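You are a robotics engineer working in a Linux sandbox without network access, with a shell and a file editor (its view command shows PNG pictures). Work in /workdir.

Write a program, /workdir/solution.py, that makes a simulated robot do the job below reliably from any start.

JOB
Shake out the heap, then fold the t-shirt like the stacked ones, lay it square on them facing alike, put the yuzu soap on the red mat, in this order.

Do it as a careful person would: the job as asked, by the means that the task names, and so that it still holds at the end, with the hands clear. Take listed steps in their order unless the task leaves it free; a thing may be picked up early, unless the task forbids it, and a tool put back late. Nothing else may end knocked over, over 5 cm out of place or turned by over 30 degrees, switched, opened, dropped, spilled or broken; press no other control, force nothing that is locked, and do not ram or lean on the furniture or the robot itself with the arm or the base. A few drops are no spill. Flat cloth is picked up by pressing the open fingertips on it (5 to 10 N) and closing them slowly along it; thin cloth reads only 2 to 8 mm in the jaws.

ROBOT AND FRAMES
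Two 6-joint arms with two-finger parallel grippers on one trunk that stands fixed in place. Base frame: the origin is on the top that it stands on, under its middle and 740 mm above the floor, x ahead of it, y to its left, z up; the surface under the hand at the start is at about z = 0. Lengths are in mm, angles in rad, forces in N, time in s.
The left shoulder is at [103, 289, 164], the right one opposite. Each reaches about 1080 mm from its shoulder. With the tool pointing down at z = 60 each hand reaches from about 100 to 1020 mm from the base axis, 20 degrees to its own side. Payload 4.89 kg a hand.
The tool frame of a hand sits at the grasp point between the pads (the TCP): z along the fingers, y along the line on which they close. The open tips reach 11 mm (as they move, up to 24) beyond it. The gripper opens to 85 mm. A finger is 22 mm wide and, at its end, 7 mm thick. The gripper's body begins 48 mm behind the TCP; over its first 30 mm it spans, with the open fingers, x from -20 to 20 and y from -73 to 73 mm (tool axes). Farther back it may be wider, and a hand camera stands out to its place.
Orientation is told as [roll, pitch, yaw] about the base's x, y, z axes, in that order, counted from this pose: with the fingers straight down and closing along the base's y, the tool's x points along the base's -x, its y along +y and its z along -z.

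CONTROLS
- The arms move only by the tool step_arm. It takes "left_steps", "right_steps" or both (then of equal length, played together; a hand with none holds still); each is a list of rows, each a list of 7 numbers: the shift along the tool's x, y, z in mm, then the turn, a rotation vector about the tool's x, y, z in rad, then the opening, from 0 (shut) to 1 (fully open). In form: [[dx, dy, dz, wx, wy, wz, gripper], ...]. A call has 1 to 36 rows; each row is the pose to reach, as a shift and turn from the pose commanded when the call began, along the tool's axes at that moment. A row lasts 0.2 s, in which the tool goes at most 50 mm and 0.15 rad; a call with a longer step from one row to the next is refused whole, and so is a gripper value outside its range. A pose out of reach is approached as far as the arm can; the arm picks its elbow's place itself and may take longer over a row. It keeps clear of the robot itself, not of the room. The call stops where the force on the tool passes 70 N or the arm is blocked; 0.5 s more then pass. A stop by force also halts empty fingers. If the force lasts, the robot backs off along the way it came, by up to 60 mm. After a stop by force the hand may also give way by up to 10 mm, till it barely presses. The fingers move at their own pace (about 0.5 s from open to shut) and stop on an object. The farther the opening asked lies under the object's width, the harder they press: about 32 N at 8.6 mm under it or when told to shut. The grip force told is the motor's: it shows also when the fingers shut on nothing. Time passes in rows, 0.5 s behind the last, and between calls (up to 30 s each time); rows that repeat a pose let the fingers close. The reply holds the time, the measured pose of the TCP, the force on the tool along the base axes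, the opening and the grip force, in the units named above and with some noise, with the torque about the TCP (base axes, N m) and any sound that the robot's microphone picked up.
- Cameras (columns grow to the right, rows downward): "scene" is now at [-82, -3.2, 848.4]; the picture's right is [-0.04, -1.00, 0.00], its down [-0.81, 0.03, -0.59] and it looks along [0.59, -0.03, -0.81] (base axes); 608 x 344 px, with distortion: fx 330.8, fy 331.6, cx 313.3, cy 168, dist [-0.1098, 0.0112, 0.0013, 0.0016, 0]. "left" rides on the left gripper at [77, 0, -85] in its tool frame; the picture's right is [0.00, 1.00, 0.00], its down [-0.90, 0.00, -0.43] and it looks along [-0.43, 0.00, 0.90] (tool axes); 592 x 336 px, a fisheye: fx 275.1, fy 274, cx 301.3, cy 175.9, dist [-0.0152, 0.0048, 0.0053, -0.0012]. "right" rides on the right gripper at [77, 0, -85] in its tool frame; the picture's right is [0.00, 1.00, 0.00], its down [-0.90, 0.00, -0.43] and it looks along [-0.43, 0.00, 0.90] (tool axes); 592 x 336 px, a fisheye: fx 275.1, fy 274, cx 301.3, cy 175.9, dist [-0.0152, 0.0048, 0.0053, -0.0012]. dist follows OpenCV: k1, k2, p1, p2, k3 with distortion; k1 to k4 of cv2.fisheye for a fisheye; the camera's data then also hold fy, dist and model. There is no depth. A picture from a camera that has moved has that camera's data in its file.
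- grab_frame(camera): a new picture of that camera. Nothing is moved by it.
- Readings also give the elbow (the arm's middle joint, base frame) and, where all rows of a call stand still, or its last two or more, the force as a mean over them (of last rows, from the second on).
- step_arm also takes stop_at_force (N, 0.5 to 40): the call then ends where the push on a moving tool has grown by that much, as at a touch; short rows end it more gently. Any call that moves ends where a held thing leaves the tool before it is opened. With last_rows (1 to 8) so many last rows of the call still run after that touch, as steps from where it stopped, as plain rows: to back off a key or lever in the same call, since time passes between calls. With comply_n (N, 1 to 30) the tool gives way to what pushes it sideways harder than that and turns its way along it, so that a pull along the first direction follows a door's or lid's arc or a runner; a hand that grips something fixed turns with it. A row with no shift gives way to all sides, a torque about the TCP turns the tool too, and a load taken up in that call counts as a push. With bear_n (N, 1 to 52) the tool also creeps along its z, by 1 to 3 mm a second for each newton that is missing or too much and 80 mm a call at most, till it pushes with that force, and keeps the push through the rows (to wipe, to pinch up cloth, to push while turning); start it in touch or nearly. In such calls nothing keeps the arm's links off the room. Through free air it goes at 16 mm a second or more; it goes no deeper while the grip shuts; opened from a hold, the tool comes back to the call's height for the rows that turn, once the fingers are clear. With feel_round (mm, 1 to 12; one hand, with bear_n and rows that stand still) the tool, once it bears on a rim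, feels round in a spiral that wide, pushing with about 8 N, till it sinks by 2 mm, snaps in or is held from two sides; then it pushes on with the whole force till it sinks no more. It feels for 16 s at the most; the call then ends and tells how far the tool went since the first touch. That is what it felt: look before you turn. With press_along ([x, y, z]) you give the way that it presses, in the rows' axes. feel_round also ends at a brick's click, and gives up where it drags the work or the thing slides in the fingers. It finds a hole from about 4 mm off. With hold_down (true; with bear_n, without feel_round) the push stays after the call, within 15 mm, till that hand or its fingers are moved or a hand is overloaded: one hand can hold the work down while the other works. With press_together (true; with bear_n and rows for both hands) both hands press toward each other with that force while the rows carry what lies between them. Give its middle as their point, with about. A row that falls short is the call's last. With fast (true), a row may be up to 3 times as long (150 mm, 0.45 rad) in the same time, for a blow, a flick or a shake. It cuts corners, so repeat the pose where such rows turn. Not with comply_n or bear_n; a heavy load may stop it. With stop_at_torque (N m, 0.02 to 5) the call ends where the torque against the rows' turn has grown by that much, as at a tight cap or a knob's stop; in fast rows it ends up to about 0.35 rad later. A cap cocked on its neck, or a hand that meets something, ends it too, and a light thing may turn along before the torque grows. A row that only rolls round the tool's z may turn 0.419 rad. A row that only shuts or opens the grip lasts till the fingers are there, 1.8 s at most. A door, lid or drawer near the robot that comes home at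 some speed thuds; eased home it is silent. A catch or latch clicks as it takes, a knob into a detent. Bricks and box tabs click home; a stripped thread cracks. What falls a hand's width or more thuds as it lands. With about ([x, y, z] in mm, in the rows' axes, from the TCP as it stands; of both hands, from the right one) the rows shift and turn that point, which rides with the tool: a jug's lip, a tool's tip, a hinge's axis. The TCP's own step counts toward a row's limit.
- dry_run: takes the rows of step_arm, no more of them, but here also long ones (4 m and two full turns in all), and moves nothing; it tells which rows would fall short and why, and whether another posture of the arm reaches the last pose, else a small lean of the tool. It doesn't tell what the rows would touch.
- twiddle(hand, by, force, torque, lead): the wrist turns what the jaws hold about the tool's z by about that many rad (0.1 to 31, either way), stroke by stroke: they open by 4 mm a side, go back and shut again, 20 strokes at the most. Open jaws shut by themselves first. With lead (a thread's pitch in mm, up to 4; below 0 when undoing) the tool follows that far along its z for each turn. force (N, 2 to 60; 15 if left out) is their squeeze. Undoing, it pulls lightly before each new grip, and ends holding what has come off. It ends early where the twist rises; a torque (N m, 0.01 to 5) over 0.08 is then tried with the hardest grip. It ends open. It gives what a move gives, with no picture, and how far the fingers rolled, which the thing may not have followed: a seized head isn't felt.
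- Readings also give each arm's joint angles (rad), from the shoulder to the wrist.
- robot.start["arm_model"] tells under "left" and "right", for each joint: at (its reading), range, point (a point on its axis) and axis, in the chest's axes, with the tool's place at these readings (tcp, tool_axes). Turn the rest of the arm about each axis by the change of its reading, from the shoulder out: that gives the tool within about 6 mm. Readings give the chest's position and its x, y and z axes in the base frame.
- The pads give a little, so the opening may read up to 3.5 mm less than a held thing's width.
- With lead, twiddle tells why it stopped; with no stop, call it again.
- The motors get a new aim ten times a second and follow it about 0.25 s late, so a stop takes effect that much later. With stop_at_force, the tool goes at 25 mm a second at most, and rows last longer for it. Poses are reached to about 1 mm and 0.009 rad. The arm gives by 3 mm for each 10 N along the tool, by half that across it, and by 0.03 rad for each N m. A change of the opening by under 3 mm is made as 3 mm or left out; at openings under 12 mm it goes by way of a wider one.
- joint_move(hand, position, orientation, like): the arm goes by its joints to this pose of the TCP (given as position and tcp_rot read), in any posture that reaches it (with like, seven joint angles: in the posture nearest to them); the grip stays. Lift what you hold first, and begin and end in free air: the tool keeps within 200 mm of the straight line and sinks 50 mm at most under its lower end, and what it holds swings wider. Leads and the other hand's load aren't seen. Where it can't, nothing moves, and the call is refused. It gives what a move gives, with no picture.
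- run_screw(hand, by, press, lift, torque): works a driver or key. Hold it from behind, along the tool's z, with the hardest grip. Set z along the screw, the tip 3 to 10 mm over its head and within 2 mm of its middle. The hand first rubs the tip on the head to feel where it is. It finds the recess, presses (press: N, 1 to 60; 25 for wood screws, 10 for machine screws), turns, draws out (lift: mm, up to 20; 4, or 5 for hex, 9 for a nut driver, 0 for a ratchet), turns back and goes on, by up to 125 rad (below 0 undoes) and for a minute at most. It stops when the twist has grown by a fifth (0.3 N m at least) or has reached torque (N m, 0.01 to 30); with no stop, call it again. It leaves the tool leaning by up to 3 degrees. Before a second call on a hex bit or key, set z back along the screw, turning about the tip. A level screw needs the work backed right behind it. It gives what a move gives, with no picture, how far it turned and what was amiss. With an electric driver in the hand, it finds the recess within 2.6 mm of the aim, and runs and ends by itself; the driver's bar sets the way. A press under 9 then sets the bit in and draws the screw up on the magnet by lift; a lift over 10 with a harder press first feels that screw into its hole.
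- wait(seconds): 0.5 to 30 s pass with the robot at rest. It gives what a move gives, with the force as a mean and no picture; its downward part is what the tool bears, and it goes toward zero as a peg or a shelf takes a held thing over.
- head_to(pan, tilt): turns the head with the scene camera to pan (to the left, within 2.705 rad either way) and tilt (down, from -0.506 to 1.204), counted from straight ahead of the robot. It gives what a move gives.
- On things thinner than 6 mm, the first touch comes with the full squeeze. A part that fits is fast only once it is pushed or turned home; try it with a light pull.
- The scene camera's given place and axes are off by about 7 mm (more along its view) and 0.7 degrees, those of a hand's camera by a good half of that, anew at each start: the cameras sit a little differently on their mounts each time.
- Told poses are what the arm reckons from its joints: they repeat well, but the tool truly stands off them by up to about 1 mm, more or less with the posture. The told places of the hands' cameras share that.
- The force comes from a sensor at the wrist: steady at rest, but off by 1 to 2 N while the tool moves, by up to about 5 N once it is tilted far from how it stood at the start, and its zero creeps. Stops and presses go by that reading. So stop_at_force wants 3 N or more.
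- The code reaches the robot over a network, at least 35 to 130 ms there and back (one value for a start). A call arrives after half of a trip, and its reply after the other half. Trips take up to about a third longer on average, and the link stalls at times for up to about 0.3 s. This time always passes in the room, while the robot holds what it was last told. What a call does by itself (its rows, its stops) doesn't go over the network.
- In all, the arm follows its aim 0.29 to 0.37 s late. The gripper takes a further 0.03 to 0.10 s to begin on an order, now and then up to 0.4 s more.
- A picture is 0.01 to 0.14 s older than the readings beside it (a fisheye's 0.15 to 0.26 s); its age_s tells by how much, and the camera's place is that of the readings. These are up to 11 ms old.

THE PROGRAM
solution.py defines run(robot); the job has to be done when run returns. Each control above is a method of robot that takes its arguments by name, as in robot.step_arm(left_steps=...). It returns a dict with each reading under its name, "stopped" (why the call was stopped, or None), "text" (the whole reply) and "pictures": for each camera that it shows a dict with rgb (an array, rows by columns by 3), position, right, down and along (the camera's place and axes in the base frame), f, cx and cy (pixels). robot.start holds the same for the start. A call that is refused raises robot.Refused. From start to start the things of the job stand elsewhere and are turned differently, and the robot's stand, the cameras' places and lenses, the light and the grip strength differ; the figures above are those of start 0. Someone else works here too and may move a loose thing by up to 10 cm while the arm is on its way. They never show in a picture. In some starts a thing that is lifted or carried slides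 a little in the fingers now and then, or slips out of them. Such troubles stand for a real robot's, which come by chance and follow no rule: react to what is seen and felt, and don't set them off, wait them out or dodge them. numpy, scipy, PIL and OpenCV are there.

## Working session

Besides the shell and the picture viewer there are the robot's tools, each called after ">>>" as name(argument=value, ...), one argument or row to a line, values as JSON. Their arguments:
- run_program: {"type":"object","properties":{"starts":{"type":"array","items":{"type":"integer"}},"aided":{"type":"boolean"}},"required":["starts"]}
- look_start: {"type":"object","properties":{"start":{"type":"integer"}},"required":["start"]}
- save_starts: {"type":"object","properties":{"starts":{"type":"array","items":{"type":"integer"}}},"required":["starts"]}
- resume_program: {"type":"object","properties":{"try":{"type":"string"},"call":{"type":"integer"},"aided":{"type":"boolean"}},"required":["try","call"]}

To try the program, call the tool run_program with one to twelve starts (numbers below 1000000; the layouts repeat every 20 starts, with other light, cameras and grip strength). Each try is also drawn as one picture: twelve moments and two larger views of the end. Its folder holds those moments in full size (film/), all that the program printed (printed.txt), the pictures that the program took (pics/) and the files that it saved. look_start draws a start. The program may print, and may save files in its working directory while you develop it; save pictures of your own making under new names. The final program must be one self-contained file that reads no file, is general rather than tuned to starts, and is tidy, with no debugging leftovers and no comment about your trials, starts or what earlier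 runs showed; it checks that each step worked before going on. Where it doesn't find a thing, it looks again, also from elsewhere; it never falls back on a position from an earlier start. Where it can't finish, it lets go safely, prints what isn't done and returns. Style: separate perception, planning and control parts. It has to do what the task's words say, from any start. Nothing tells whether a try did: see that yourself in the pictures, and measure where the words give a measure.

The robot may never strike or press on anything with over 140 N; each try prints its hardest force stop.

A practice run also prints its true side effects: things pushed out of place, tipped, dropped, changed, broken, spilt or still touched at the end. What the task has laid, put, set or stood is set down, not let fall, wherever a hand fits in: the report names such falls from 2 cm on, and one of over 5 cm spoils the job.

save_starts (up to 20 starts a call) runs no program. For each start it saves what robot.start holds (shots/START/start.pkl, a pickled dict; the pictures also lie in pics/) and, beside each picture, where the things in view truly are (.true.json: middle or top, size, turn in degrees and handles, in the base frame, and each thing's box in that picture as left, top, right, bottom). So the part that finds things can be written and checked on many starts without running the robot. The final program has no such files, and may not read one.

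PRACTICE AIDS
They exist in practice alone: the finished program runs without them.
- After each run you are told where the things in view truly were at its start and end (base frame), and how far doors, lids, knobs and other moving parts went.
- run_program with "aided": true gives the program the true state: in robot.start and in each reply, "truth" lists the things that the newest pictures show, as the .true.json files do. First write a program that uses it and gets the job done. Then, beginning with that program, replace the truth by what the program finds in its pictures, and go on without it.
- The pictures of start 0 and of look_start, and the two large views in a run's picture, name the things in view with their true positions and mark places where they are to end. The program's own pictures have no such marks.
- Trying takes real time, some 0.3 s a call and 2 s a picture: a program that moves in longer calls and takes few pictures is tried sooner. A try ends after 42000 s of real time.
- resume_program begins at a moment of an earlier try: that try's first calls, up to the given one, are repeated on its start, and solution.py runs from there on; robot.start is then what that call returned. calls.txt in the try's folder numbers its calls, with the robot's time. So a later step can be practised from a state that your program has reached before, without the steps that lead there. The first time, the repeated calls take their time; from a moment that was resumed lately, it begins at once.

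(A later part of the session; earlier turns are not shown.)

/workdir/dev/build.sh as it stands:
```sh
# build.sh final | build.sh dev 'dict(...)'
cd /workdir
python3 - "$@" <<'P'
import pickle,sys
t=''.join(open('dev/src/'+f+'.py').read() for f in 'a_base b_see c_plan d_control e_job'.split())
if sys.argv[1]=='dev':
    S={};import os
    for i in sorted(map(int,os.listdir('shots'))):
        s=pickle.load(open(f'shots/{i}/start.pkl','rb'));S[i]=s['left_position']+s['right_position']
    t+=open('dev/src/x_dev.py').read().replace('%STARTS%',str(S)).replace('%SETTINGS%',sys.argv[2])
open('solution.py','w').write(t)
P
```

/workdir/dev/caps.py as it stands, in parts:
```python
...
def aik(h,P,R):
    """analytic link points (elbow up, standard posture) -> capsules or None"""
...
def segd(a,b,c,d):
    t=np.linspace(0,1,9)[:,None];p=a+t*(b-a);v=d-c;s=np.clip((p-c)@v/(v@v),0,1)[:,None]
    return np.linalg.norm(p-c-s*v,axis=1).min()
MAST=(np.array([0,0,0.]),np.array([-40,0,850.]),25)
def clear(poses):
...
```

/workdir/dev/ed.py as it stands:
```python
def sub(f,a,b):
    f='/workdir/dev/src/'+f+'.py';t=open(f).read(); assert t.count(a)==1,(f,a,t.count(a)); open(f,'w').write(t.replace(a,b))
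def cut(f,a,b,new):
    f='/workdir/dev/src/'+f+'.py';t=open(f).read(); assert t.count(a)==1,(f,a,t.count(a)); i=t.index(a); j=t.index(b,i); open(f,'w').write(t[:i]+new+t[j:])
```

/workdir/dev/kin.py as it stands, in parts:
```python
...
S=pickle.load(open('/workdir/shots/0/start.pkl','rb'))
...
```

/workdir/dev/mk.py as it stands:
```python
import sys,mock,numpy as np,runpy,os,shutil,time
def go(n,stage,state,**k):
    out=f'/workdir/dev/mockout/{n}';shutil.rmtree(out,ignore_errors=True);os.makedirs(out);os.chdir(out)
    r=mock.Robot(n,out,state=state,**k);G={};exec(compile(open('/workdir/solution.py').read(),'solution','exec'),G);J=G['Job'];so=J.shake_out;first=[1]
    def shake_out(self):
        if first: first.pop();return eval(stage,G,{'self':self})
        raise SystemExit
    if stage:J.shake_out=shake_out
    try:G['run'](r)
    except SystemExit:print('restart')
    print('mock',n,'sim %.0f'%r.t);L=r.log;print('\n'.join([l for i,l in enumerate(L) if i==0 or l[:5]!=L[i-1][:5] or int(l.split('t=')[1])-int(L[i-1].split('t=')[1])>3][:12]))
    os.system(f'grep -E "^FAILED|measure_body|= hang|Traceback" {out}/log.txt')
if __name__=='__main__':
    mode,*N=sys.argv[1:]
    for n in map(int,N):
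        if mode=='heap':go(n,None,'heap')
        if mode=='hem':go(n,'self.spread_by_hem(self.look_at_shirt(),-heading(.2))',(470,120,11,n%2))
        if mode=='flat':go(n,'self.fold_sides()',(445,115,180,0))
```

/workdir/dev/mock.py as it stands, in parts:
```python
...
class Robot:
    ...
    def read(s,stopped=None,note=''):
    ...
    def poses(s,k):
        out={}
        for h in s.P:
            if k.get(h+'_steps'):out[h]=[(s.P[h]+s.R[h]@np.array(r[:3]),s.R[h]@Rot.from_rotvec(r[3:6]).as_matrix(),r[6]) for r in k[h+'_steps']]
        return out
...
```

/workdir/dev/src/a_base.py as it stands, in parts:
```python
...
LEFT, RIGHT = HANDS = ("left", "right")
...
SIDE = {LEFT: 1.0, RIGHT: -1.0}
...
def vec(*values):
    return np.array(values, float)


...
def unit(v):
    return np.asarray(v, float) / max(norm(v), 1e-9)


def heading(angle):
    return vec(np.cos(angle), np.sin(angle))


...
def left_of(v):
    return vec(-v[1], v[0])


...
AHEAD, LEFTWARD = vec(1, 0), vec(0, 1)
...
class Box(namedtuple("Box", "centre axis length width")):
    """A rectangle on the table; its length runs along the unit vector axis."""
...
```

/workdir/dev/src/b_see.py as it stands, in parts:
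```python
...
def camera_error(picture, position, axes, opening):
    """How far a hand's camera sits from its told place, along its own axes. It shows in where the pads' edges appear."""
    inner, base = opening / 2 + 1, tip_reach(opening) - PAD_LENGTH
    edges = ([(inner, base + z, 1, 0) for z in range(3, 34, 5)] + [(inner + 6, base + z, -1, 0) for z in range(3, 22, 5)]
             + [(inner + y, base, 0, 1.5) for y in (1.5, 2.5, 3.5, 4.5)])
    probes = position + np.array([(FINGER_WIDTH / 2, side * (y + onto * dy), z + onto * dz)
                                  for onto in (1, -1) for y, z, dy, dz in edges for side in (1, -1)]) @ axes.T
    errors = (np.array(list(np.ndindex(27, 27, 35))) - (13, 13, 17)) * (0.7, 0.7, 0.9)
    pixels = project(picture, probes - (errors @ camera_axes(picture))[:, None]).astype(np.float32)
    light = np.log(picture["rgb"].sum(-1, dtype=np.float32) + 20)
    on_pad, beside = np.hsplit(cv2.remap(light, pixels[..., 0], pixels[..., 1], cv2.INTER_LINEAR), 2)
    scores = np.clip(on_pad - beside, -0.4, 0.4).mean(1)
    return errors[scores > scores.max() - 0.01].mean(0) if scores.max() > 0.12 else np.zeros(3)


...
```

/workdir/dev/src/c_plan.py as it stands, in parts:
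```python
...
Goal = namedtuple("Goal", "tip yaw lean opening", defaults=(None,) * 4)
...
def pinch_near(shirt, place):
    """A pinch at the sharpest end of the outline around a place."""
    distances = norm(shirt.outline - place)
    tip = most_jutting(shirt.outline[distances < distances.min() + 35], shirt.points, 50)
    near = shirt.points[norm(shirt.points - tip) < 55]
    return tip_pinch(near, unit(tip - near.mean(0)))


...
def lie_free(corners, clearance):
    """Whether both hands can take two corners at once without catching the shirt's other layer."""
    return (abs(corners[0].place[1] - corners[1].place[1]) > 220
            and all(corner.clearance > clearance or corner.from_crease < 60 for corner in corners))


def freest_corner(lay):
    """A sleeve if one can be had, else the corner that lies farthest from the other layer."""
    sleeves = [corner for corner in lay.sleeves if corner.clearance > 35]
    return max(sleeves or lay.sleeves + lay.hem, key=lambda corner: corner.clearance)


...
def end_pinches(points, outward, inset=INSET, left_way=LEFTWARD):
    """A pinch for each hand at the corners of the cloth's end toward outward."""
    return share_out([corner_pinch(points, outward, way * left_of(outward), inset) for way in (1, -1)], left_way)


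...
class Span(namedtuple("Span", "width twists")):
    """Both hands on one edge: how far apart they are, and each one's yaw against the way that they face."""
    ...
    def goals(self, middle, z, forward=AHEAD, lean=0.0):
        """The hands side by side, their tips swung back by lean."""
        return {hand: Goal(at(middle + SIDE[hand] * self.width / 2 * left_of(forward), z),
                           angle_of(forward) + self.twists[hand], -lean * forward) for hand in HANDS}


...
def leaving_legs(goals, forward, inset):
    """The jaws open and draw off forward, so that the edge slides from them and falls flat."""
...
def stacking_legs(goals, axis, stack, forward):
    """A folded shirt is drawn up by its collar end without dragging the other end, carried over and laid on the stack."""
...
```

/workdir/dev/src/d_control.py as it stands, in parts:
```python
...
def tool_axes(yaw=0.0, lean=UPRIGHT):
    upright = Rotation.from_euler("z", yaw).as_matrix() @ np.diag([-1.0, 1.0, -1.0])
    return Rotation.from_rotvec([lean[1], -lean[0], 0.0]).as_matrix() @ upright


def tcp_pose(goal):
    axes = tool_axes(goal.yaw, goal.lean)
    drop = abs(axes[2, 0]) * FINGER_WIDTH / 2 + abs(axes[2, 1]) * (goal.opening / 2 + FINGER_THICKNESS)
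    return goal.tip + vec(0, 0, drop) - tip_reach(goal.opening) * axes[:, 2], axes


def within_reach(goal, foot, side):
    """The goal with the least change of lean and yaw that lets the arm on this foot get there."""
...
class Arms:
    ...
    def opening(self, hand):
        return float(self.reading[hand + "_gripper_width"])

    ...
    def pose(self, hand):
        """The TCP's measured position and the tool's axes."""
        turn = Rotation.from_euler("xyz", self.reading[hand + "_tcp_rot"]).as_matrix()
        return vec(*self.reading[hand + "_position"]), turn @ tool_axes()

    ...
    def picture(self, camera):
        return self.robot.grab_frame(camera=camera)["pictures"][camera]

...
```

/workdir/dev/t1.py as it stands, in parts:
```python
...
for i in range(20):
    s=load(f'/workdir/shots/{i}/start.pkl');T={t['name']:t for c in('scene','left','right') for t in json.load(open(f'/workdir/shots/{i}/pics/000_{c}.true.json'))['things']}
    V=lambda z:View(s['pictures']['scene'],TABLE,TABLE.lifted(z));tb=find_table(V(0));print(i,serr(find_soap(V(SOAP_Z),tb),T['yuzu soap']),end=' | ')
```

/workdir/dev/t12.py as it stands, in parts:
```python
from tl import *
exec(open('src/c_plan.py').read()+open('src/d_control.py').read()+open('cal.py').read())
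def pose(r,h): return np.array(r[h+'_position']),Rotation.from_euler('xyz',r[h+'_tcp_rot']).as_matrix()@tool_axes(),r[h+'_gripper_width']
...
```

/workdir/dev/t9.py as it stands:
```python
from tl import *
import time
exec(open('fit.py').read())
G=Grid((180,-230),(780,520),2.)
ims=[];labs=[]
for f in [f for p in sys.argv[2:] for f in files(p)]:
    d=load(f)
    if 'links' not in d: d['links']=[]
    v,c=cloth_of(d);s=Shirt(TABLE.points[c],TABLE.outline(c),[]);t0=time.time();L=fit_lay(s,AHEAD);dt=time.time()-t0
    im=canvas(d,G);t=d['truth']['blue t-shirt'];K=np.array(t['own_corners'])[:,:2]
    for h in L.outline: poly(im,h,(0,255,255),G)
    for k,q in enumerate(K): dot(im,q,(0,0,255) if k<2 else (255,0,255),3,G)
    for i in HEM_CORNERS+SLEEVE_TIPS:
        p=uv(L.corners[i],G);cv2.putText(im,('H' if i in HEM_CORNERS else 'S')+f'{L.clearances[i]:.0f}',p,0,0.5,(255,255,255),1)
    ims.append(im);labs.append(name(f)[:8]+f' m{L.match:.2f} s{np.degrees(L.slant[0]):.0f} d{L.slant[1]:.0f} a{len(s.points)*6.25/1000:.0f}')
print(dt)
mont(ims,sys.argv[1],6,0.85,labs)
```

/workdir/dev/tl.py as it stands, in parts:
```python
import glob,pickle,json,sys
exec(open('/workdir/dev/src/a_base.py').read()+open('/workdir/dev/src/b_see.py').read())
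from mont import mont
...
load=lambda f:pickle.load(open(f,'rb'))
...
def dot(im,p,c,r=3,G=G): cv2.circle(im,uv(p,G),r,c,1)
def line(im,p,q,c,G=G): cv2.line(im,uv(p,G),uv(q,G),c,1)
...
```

View /workdir/dev/a.png

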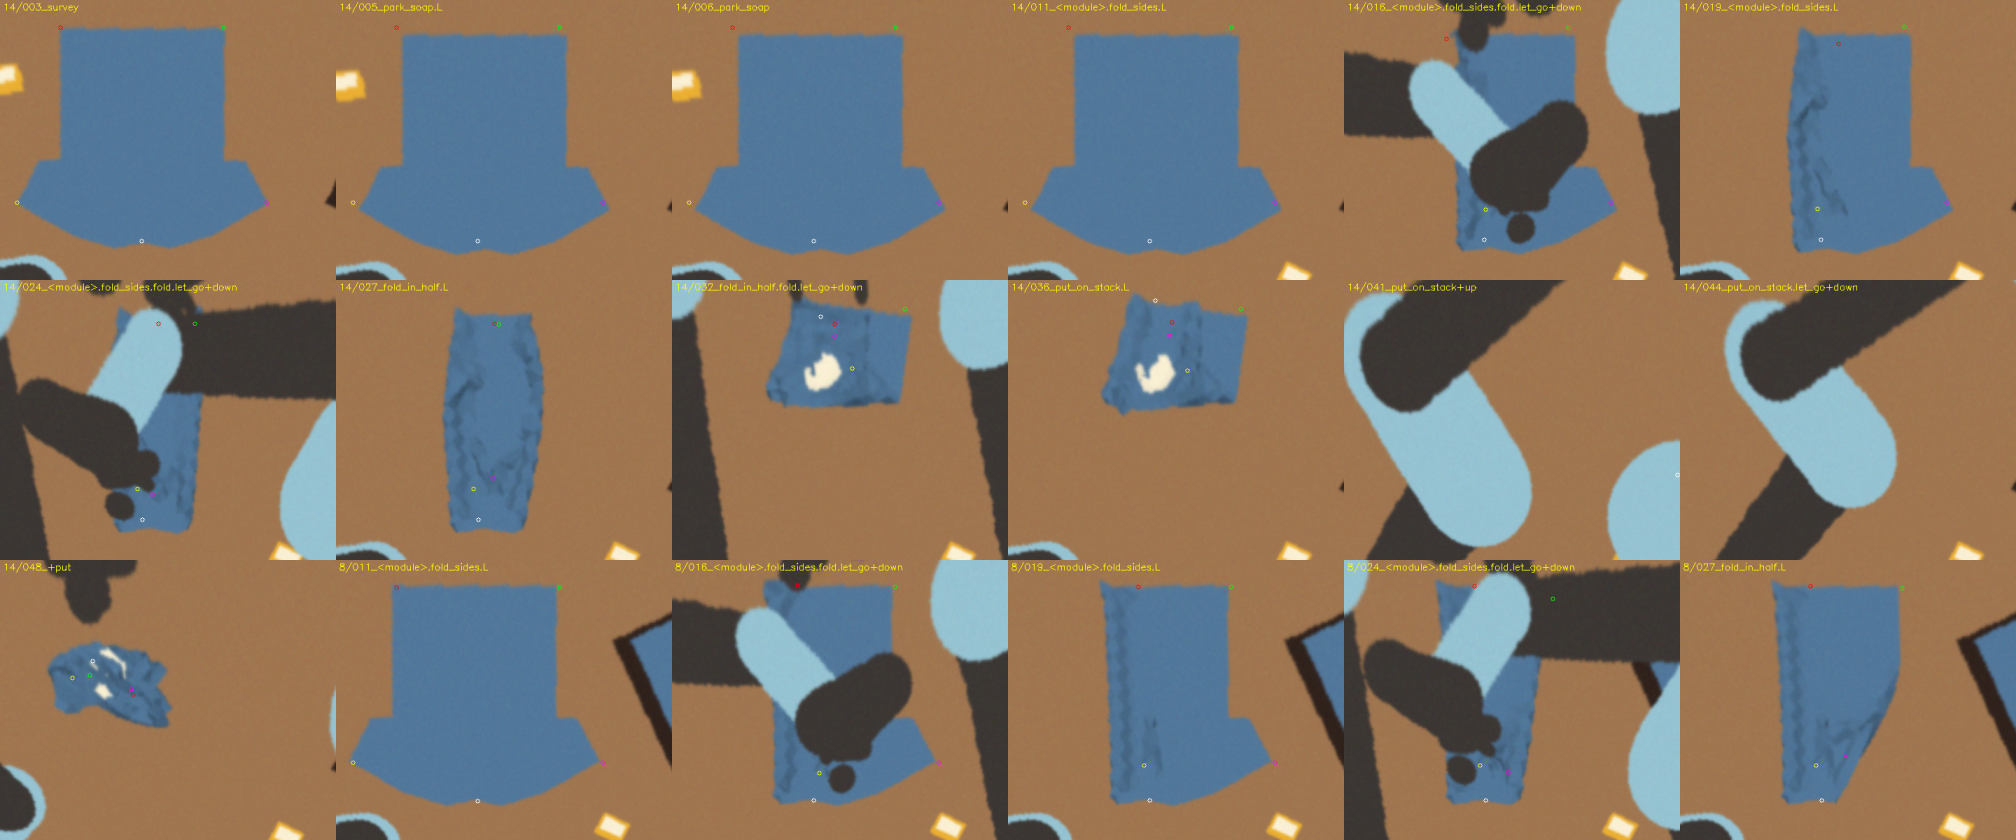

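```bash
cd /workdir/dev; grep camera_error mockout/14/log.txt; cat > t8.py <<'P'
import pickle,json,caps,numpy as np,itertools
exec(''.join(open(f'src/{f}.py').read() for f in 'a_base b_see c_plan d_control'.split()))
feet={LEFT:vec(60,420,164),RIGHT:vec(60,-420,164)}
for i in range(20):
    T={t['name']:t for c in('scene','left','right') for t in json.load(open(f'/workdir/shots/{i}/pics/000_{c}.true.json'))['things']}
    m=T['red mat'];mu=heading(np.radians(m['yaw']));ax=left_of(mu);S=vec(*m['top'][:2])-178*mu
    T2={t['name']:t for c in('scene','left','right') for t in json.load(open(f'/workdir/shots/{i+20}/pics/000_{c}.true.json'))['things']}
    g={h:q._replace(opening=0.) for h,q in Span(183.,{LEFT:-np.pi/2,RIGHT:np.pi/2}).goals(vec(630,90),3,AHEAD,.3).items()}
    legs=stacking_legs(g,AHEAD,Box(S,ax,244,215),ax);legs+=leaving_legs(legs[-1].goals,ax,47);out=[]
    for l in legs:
        e={h:Goal(*(o if n is None else n for o,n in zip(g[h],l.goals.get(h,Goal())))) for h in HANDS}
        out.append(round(min(caps.clear({h:tcp_pose(within_reach(Goal(*(a+s*(b-a) for a,b in zip(g[h],e[h]))),feet[h],SIDE[h])) for h in HANDS}) for s in(.33,.66,1))));g=e
    print(i,S.round(),round(m['yaw']),out,m['top'],T2['red mat']['top'],T2['red mat']['yaw'])
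P
python3 t8.py; cat > t.py <<'P'
from tl import *
exec(open('src/b_see.py').read().replace('return errors[scores > scores.max() - 0.01].mean(0) if','return errors[scores > scores.max() - 0.01].mean(0),round(float(scores.max()),2) if')+open('src/c_plan.py').read()+open('src/d_control.py').read())
for i in range(20,40):
    s=pickle.load(open(f'/workdir/shots/{i}/start.pkl','rb'));o=[]
    for h in HANDS:
        ax=Rotation.from_euler('xyz',s[h+'_tcp_rot']).as_matrix()@tool_axes()
        o+=camera_error(s['pictures'][h],vec(*s[h+'_position']),ax,s[h+'_gripper_width'])
    print(i,*o)
P
python3 t.py
```

```text
= camera_error [ 0.23 -6.77 14.4 ]
= camera_error [ 0.   -6.65 14.4 ]
0 [ 473. -356.] -71 [99, 99, 99, 99, 99, 29, 33, 41, 47, 44, 39, 30, 34] [531.0, -524.0, 6.0] [531.0, -524.0, 6.0] -71.0
1 [ 442. -340.] -85 [99, 99, 99, 99, 99, 53, 59, 69, 26, 22, 15, 7, 14] [458.0, -517.0, 6.0] [458.0, -517.0, 6.0] -85.0
2 [ 471. -353.] -108 [99, 99, 99, 99, 99, 19, 26, 40, 7, 15, 15, 16, 17] [416.0, -522.0, 6.0] [416.0, -522.0, 6.0] -108.0
3 [ 504. -362.] -86 [99, 99, 99, 99, 99, 10, 15, 26, 6, 12, 13, 16, 18] [516.0, -540.0, 6.0] [516.0, -540.0, 6.0] -86.0
4 [ 493. -333.] -112 [99, 99, 99, 99, 99, 20, 27, 42, 7, 15, 16, 17, 17] [426.0, -498.0, 6.0] [426.0, -498.0, 6.0] -112.0
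5 [ 464. -313.] -76 [99, 99, 99, 99, 99, 66, 71, 71, 65, 61, 55, 45, 52] [507.0, -486.0, 6.0] [507.0, -486.0, 6.0] -76.0
6 [ 523. -380.] -96 [99, 99, 99, 99, 99, 11, 3, 3, 10, 16, 16, 17, 17] [504.0, -557.0, 6.0] [504.0, -557.0, 6.0] -96.0
7 [ 413. -374.] -81 [99, 99, 99, 99, 99, 38, 43, 52, 34, 30, 24, 14, 21] [441.0, -550.0, 6.0] [441.0, -550.0, 6.0] -81.0
8 [ 469. -362.] -65 [99, 99, 99, 99, 99, 24, 28, 35, 54, 66, 62, 54, 51] [544.0, -523.0, 6.0] [544.0, -523.0, 6.0] -65.0
9 [ 473. -381.] -105 [99, 99, 99, 99, 99, 0, 6, 19, 3, 16, 17, 17, 17] [427.0, -553.0, 6.0] [427.0, -553.0, 6.0] -105.0
10 [ 514. -339.] -97 [99, 99, 99, 99, 99, 17, 23, 36, 7, 15, 16, 16, 18] [492.0, -516.0, 6.0] [492.0, -516.0, 6.0] -97.0
11 [ 474. -295.] -89 [99, 99, 99, 99, 99, 72, 78, 90, 23, 18, 10, 5, 11] [477.0, -473.0, 6.0] [477.0, -473.0, 6.0] -89.0
12 [ 502. -296.] -74 [99, 99, 99, 99, 99, 62, 67, 74, 58, 54, 48, 37, 45] [551.0, -467.0, 6.0] [551.0, -467.0, 6.0] -74.0
13 [ 465. -263.] -93 [99, 99, 99, 99, 99, 97, 98, 98, 36, 31, 23, 10, 26] [456.0, -441.0, 6.0] [456.0, -441.0, 6.0] -93.0
20 [ 1.3 -0.4 -2.7] 0.4 [ 3.1  4.  -1.2] 0.4
21 [-0.8 -1.  -1.4] 0.4 [ 0.5 -3.1 -2. ] 0.4
22 [-0.7 -0.3 -3.6] 0.4 [-0.4 -3.1  5.5] 0.4
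23 [ 1.1 -3.2 -9. ] 0.4 [-2.4  1.9 -2.8] 0.4
24 [-1.9  2.2 -1.6] 0.4 [-1.6 -0.6  6.2] 0.4
25 [-1.8 -0.4 -1.9] 0.4 [ 2.  -0.9  0.8] 0.4
26 [-2.1  0.5 -5.6] 0.4 [0.8 0.7 5. ] 0.4
27 [-2.6 -1.8 -1.6] 0.4 [ 4.7 -0.9 -0.5] 0.4
28 [ 2.5 -3.9  2.7] 0.4 [-2.4  1.7 -1.2] 0.4
29 [ 2.3  2.6 -3.3] 0.4 [-1.7  1.3  2.6] 0.4
30 [2.7 2.6 3.4] 0.4 [-3.6 -1.3  1.1] 0.4
31 [ 2.9  0.9 -6.1] 0.4 [-2.9  3.4 -6.8] 0.4
32 [ 0.1 -0.4  3.7] 0.4 [ 0.3  1.1 -0.9] 0.4
33 [-4.5 -1.   2.3] 0.4 [ 2.  -0.2 -1.7] 0.4
34 [-1.5 -1.2  0. ] 0.4 [3.7 0.2 4.4] 0.4
35 [ 0.5 -3.1  2.4] 0.4 [ 1.6  0.2 -0.6] 0.4
36 [ 3.   0.2 -3.9] 0.4 [-1.   0.4 -4.7] 0.4
37 [-2.8  0.9  1.1] 0.4 [6.2 0.6 2.1] 0.4
38 [ 6.2 -2.3  8.2] 0.4 [0.3 3.2 1.5] 0.4
39 [2.9 5.1 0.5] 0.4 [-3.   3.8 -1.4] 0.4Traceback (most recent call last):
  File "/workdir/dev/t8.py", line 13, in <module>
    print(i,S.round(),round(m['yaw']),out,m['top'],T2['red mat']['top'],T2['red mat']['yaw'])
                                                   ~~^^^^^^^^^^^
KeyError: 'red mat'
```

```bash
cd /workdir/dev; sed -i 's/scores.max() > 0.12/scores.max() > 0.3/' src/b_see.py; cat >> caps.py <<'P'
def why(poses):
    A={h:aik(h,*poses[h]) for h in poses};o=[]
    for h,a in A.items():
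        o+=[(800-a['D'],h[0]+'far'),(a['D']-135,h[0]+'near')]
        o+=[(segd(c[0],c[1],*MAST[:2])-c[2]-MAST[2],h[0]+'mast') for c in a['caps'][2:]]
        o+=[(segd(c[0],c[1],d[0],d[1])-c[2]-d[2],h[0]+'self') for c in a['caps'][6:] for d in a['caps'][:3]]
    for i,c in enumerate(A['left']['caps']):
        for j,d in enumerate(A['right']['caps']): o.append((min(segd(d[0],d[1],c[0],c[1]),segd(c[0],c[1],d[0],d[1]))-c[2]-d[2],f'L{i}R{j}'))
    v,n=min(o);return round(v),n
P
cat > t8.py <<'P'
import pickle,json,caps,numpy as np,itertools,sys
exec(''.join(open(f'src/{f}.py').read() for f in 'a_base b_see c_plan d_control'.split()))
feet={LEFT:vec(60,420,164),RIGHT:vec(60,-420,164)}
SP=dict(zip(HANDS,map(float,sys.argv[1:3])))
for i in (1,2,3,4,6,9,11,13,14,15,18):
    T={t['name']:t for c in('scene','left','right') for t in json.load(open(f'/workdir/shots/{i}/pics/000_{c}.true.json'))['things']}
    m=T['red mat'];mu=heading(np.radians(m['yaw']));ax=left_of(mu);S=vec(*m['top'][:2])-178*mu
    g={h:q._replace(opening=0.) for h,q in Span(183.,{LEFT:-np.pi/2,RIGHT:np.pi/2}).goals(vec(630,90),3,AHEAD,.3).items()}
    legs=stacking_legs(g,AHEAD,Box(S,ax,244,215),ax);legs+=leaving_legs(legs[-1].goals,ax,47);out=[]
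    for l in legs:
        e={h:Goal(*(o if n is None else n for o,n in zip(g[h],l.goals.get(h,Goal())))) for h in HANDS}
        out.append(caps.why({h:tcp_pose(within_reach(e[h]._replace(lean=e[h].lean-SIDE[h]*SP[h]*left_of(ax)),feet[h],SIDE[h])) for h in HANDS}));g=e
    print(i,S.round(),round(m['yaw']),*['%d%s'%o for o in out[5:]],np.round([within_reach(legs[k].goals[LEFT]._replace(opening=0.),feet[LEFT],1).lean@np.stack([ax,left_of(ax)],1) for k in(6,9)],2).tolist())
P
python3 t8.py 0 0; echo; python3 t8.py 0.1 0.1
```

```text
1 [ 442. -340.] -85 53lfar 69lfar 69lfar 26lfar 22lfar 15lfar 8lfar 32lfar [[-0.3, 0.0], [-0.45, -0.0]]
2 [ 471. -353.] -108 19lfar 40lfar 40lfar 16lfar 15lfar 17lfar 17lfar 18lfar [[-0.3, 0.0], [-0.01, 0.0]]
3 [ 504. -362.] -86 10lfar 26lfar 26lfar 12lfar 13lfar 15lfar 18lfar 18lfar [[-0.3, -0.0], [-0.14, -0.0]]
4 [ 493. -333.] -112 20lfar 42lfar 42lfar 17lfar 15lfar 17lfar 17lfar 18lfar [[-0.3, -0.0], [0.0, -0.01]]
6 [ 523. -380.] -96 11lfar 3lfar 3lfar 17lfar 16lfar 18lfar 18lfar 20lfar [[-0.29, 0.0], [0.02, -0.11]]
9 [ 473. -381.] -105 0lfar 19lfar 19lfar 17lfar 16lfar 17lfar 17lfar 19lfar [[-0.3, -0.0], [0.02, -0.07]]
11 [ 474. -295.] -89 72lfar 90lfar 90lfar 23lfar 18lfar 10lfar 8lfar 35lfar [[-0.3, -0.0], [-0.45, 0.0]]
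13 [ 465. -263.] -93 97lfar 98L6R6 98L6R6 36lfar 31lfar 23lfar 10lfar 53lfar [[-0.3, 0.0], [-0.45, 0.0]]
14 [ 389. -458.] -115 14lfar 7lfar 7lfar 18lfar 18lfar 18lfar 14lfar 16lfar [[-0.18, -0.0], [0.07, -0.27]]
15 [ 514. -326.] -96 27lfar 46lfar 46lfar 12lfar 14lfar 14lfar 18lfar 20lfar [[-0.3, -0.0], [-0.12, 0.0]]
18 [ 447. -326.] -84 62lfar 78lfar 78lfar 37lfar 33lfar 25lfar 14lfar 42lfar [[-0.3, -0.0], [-0.45, -0.0]]

1 [ 442. -340.] -85 80lfar 96lfar 96lfar 50lfar 46lfar 38lfar 27lfar 55lfar [[-0.3, 0.0], [-0.45, -0.0]]
2 [ 471. -353.] -108 37lfar 58lfar 58lfar 15lfar 16lfar 17lfar 17lfar 18lfar [[-0.3, 0.0], [-0.01, 0.0]]
3 [ 504. -362.] -86 35lfar 52lfar 52lfar 12lfar 12lfar 13lfar 18lfar 18lfar [[-0.3, -0.0], [-0.14, -0.0]]
4 [ 493. -333.] -112 35lfar 57lfar 57lfar 17lfar 15lfar 17lfar 17lfar 18lfar [[-0.3, -0.0], [0.0, -0.01]]
6 [ 523. -380.] -96 5lfar 24lfar 24lfar 17lfar 16lfar 18lfar 18lfar 18lfar [[-0.29, 0.0], [0.02, -0.11]]
9 [ 473. -381.] -105 19lfar 39lfar 39lfar 17lfar 16lfar 17lfar 17lfar 18lfar [[-0.3, -0.0], [0.02, -0.07]]
11 [ 474. -295.] -89 96lfar 115lfar 115lfar 44lfar 39lfar 31lfar 18lfar 56lfar [[-0.3, -0.0], [-0.45, 0.0]]
13 [ 465. -263.] -93 119lfar 121L7R7 121L7R7 56lfar 50lfar 42lfar 29lfar 72lfar [[-0.3, 0.0], [-0.45, 0.0]]
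14 [ 389. -458.] -115 12lfar 4lfar 4lfar 18lfar 18lfar 18lfar 14lfar 16lfar [[-0.18, -0.0], [0.07, -0.27]]
15 [ 514. -326.] -96 49lfar 69lfar 69lfar 11lfar 13lfar 13lfar 18lfar 18lfar [[-0.3, -0.0], [-0.12, 0.0]]
18 [ 447. -326.] -84 88lfar 102lmast 102lmast 61lfar 56lfar 49lfar 37lfar 65lfar [[-0.3, -0.0], [-0.45, -0.0]]
```

```bash
cd /workdir/dev; sh build.sh dev 'dict(HARD_LIMIT=260,TIME_LIMIT=200)'; (timeout 500 python3 mk.py hem 2 > m0.txt 2>&1 &) ; timeout 500 python3 mk.py heap 6 > m1.txt 2>&1; cat m0.txt m1.txt; grep fit_lay mockout/6/log.txt; sed -i "s/^exec(open('fit.py').read())//; s/    for h in L.outline.*//; s/for i in HEM_CORNERS+SLEEVE_TIPS:/for i,c in enumerate(L.hem+L.sleeves):/; s/L.corners\[i\]/c.place/; s/i in HEM_CORNERS/i<2/; s/{L.clearances\[i\]:.0f}/{c.clearance:.0f},{c.from_crease:.0f}/; s/ s{np.degrees(L.slant\[0\]):.0f} d{L.slant\[1\]:.0f}/ {act}/" t9.py; python3 - <<'P'
t=open('t9.py').read()
t=t.replace("import time\n","import time\nexec(open('src/c_plan.py').read())\n").replace("    ims.append(im)","""    if L.match<.8: act,ps='shake',[]
    elif lie_free(L.hem,100):
        a=left_of(unit(L.hem[0].place-L.hem[1].place));act,ps='hem',end_pinches(s.points,a*np.sign(a@(L.hem[0].place-s.points.mean(0)))).values()
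    elif lie_free(L.sleeves,45): act,ps='sleeves',[pinch_near(s,c.place) for c in L.sleeves]
    else: act,ps='one',[pinch_near(s,freest_corner(L).place)]
    for p in ps: line(im,p.anchor,p.anchor+45*p.outward,(0,255,255),G);dot(im,p.anchor,(0,255,255),4,G)
    ims.append(im)""").replace("    if 'links' not in d: d['links']=[]\n","")
open('t9.py','w').write(t)
P
set -f; python3 t9.py a.png '007_*/*spread_by_sleeves.look*' '007_start1[46]/d02?_look_at_shirt*' '007_start1[24]/d03?_fold_sides.look*'
```

```text
= hang (320.58 {l:-1.56 r:1.58})
= hanging_print True
= hang (305.50 {l:-1.58 r:-1.58})
= hanging_print False
= measure_body (([472.5  85. ] [-1. -0.] 465.00 350.00) 0.00)
= measure_body (([472.35  85.89] [-1.    0.04] 463.47 190.15) 37.48)
= measure_body (([609.74  75.05] [ 1.   -0.02] 233.83 230.05) 37.54)
mock 2 sim 165
CLEARANCE -1 {'left': [445.0, -259.0, 215.0], 'right': [396.0, -417.0, 215.0]} t=138
= hang (437.75 {l:0.00 r:0.00})
FAILED shake_out.spread_across.trail the shirt does not hang out
= hang (527.54 {l:0.00 r:0.00})
= hang (520.19 {l:0.00 r:0.00})
= hang (458.17 {l:0.00 r:0.00})
= hang (332.25 {l:-1.59 r:1.56})
= hanging_print False
= measure_body (([477.5  82.5] [-1. -0.] 465.00 350.00) 0.00)
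= measure_body (([476.6   57.03] [-0.99  0.1 ] 464.38 223.63) 113.19)
FAILED fold_in_half the second side did not fold over
Not done: shake out, fold and stack the t-shirt; put the soap on the mat. Reason: dev time limit.
mock 6 sim 273

= fit_lay (0.69 (([513.75 380.91] 0.00 175.00) ([513.75 380.91] 0.00 175.00)) (([466.33  -2.53] -0.00 268.00) ([466.33  -2.53] 0.00 268.00)))
= fit_lay (0.94 (([430.14  66.54] -26.19 236.18) ([ 647.92 -153.49] 36.98 28.22)) (([590.41 418.1 ] 23.90 60.72) ([322.55  54.84] 108.23 344.19)))
= fit_lay (0.96 (([677.18 431.32] 34.02 24.43) ([464.31 196.73] -40.99 226.74)) (([340.59 241.63] 131.62 352.32) ([ 643.81 -145.4 ] 16.25 32.33)))
= fit_lay (0.95 (([275.37 220.85] 463.46 475.31) ([ 350.94 -120.89] 398.67 405.16)) (([621.45 392.62] 193.07 126.56) ([ 737.17 -130.73] 36.37 19.13)))
0.09831452369689941
```

View /workdir/dev/a.png

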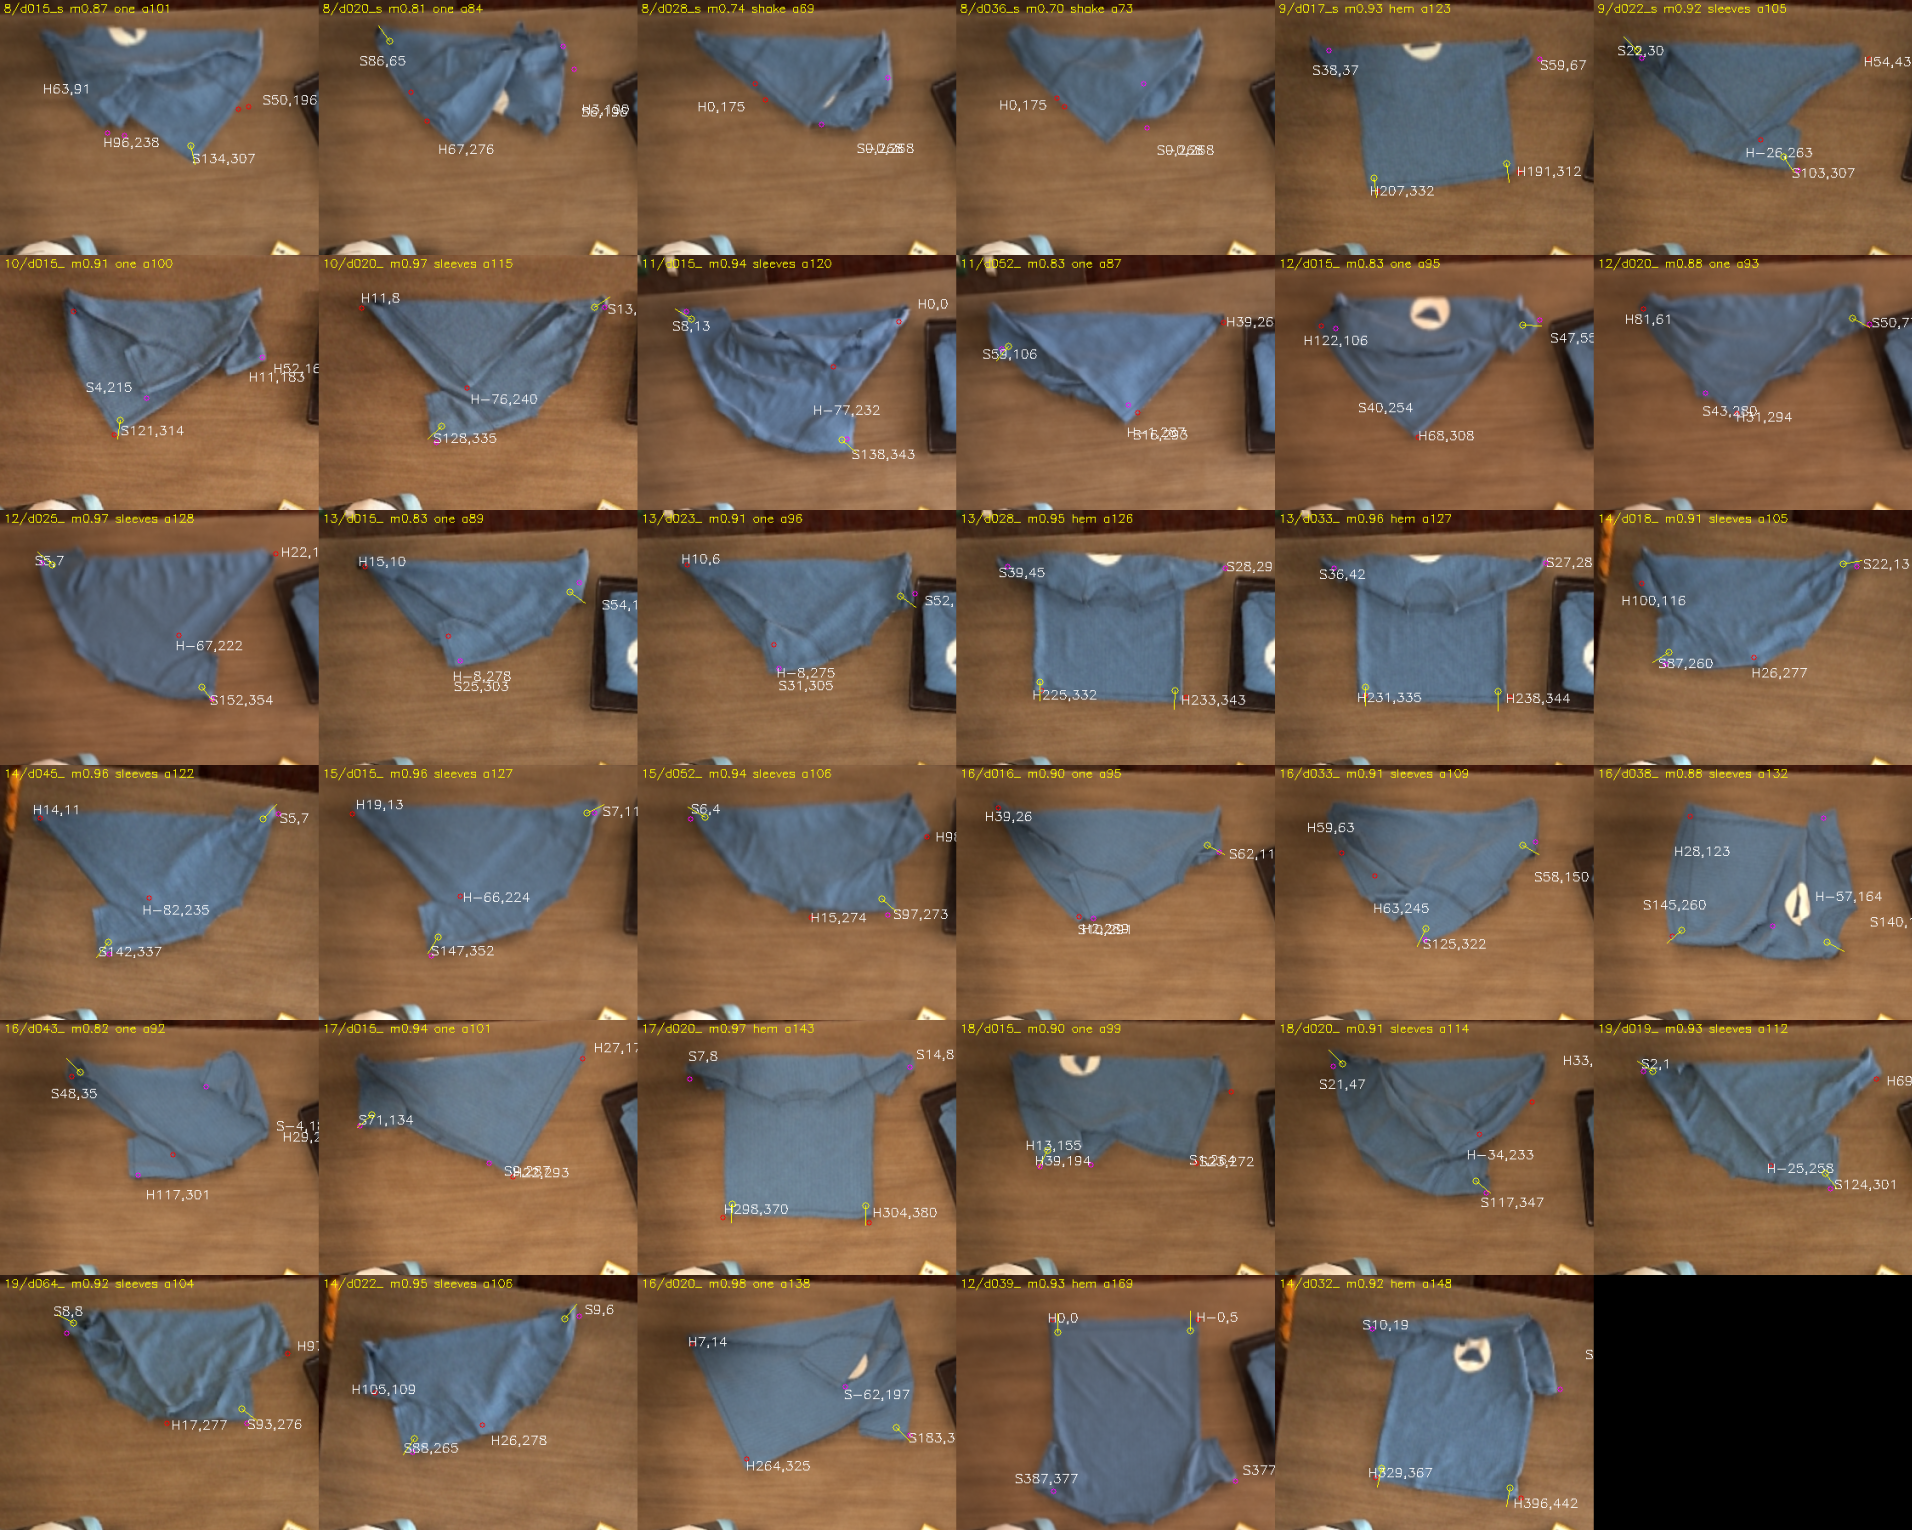

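```bash
cd /workdir/dev; sh build.sh dev 'dict(HARD_LIMIT=260,TIME_LIMIT=200,LEFT_FROM=-999 if idx in(20,25,28) else 280,CARRYING_INSET=40. if idx in(21,24,27,30) else 48.,PILE_TOLERANCE=-1 if idx in(22,31) else 40)'; cp ../solution.py old/solution010.py
```

```text
(no output)
```

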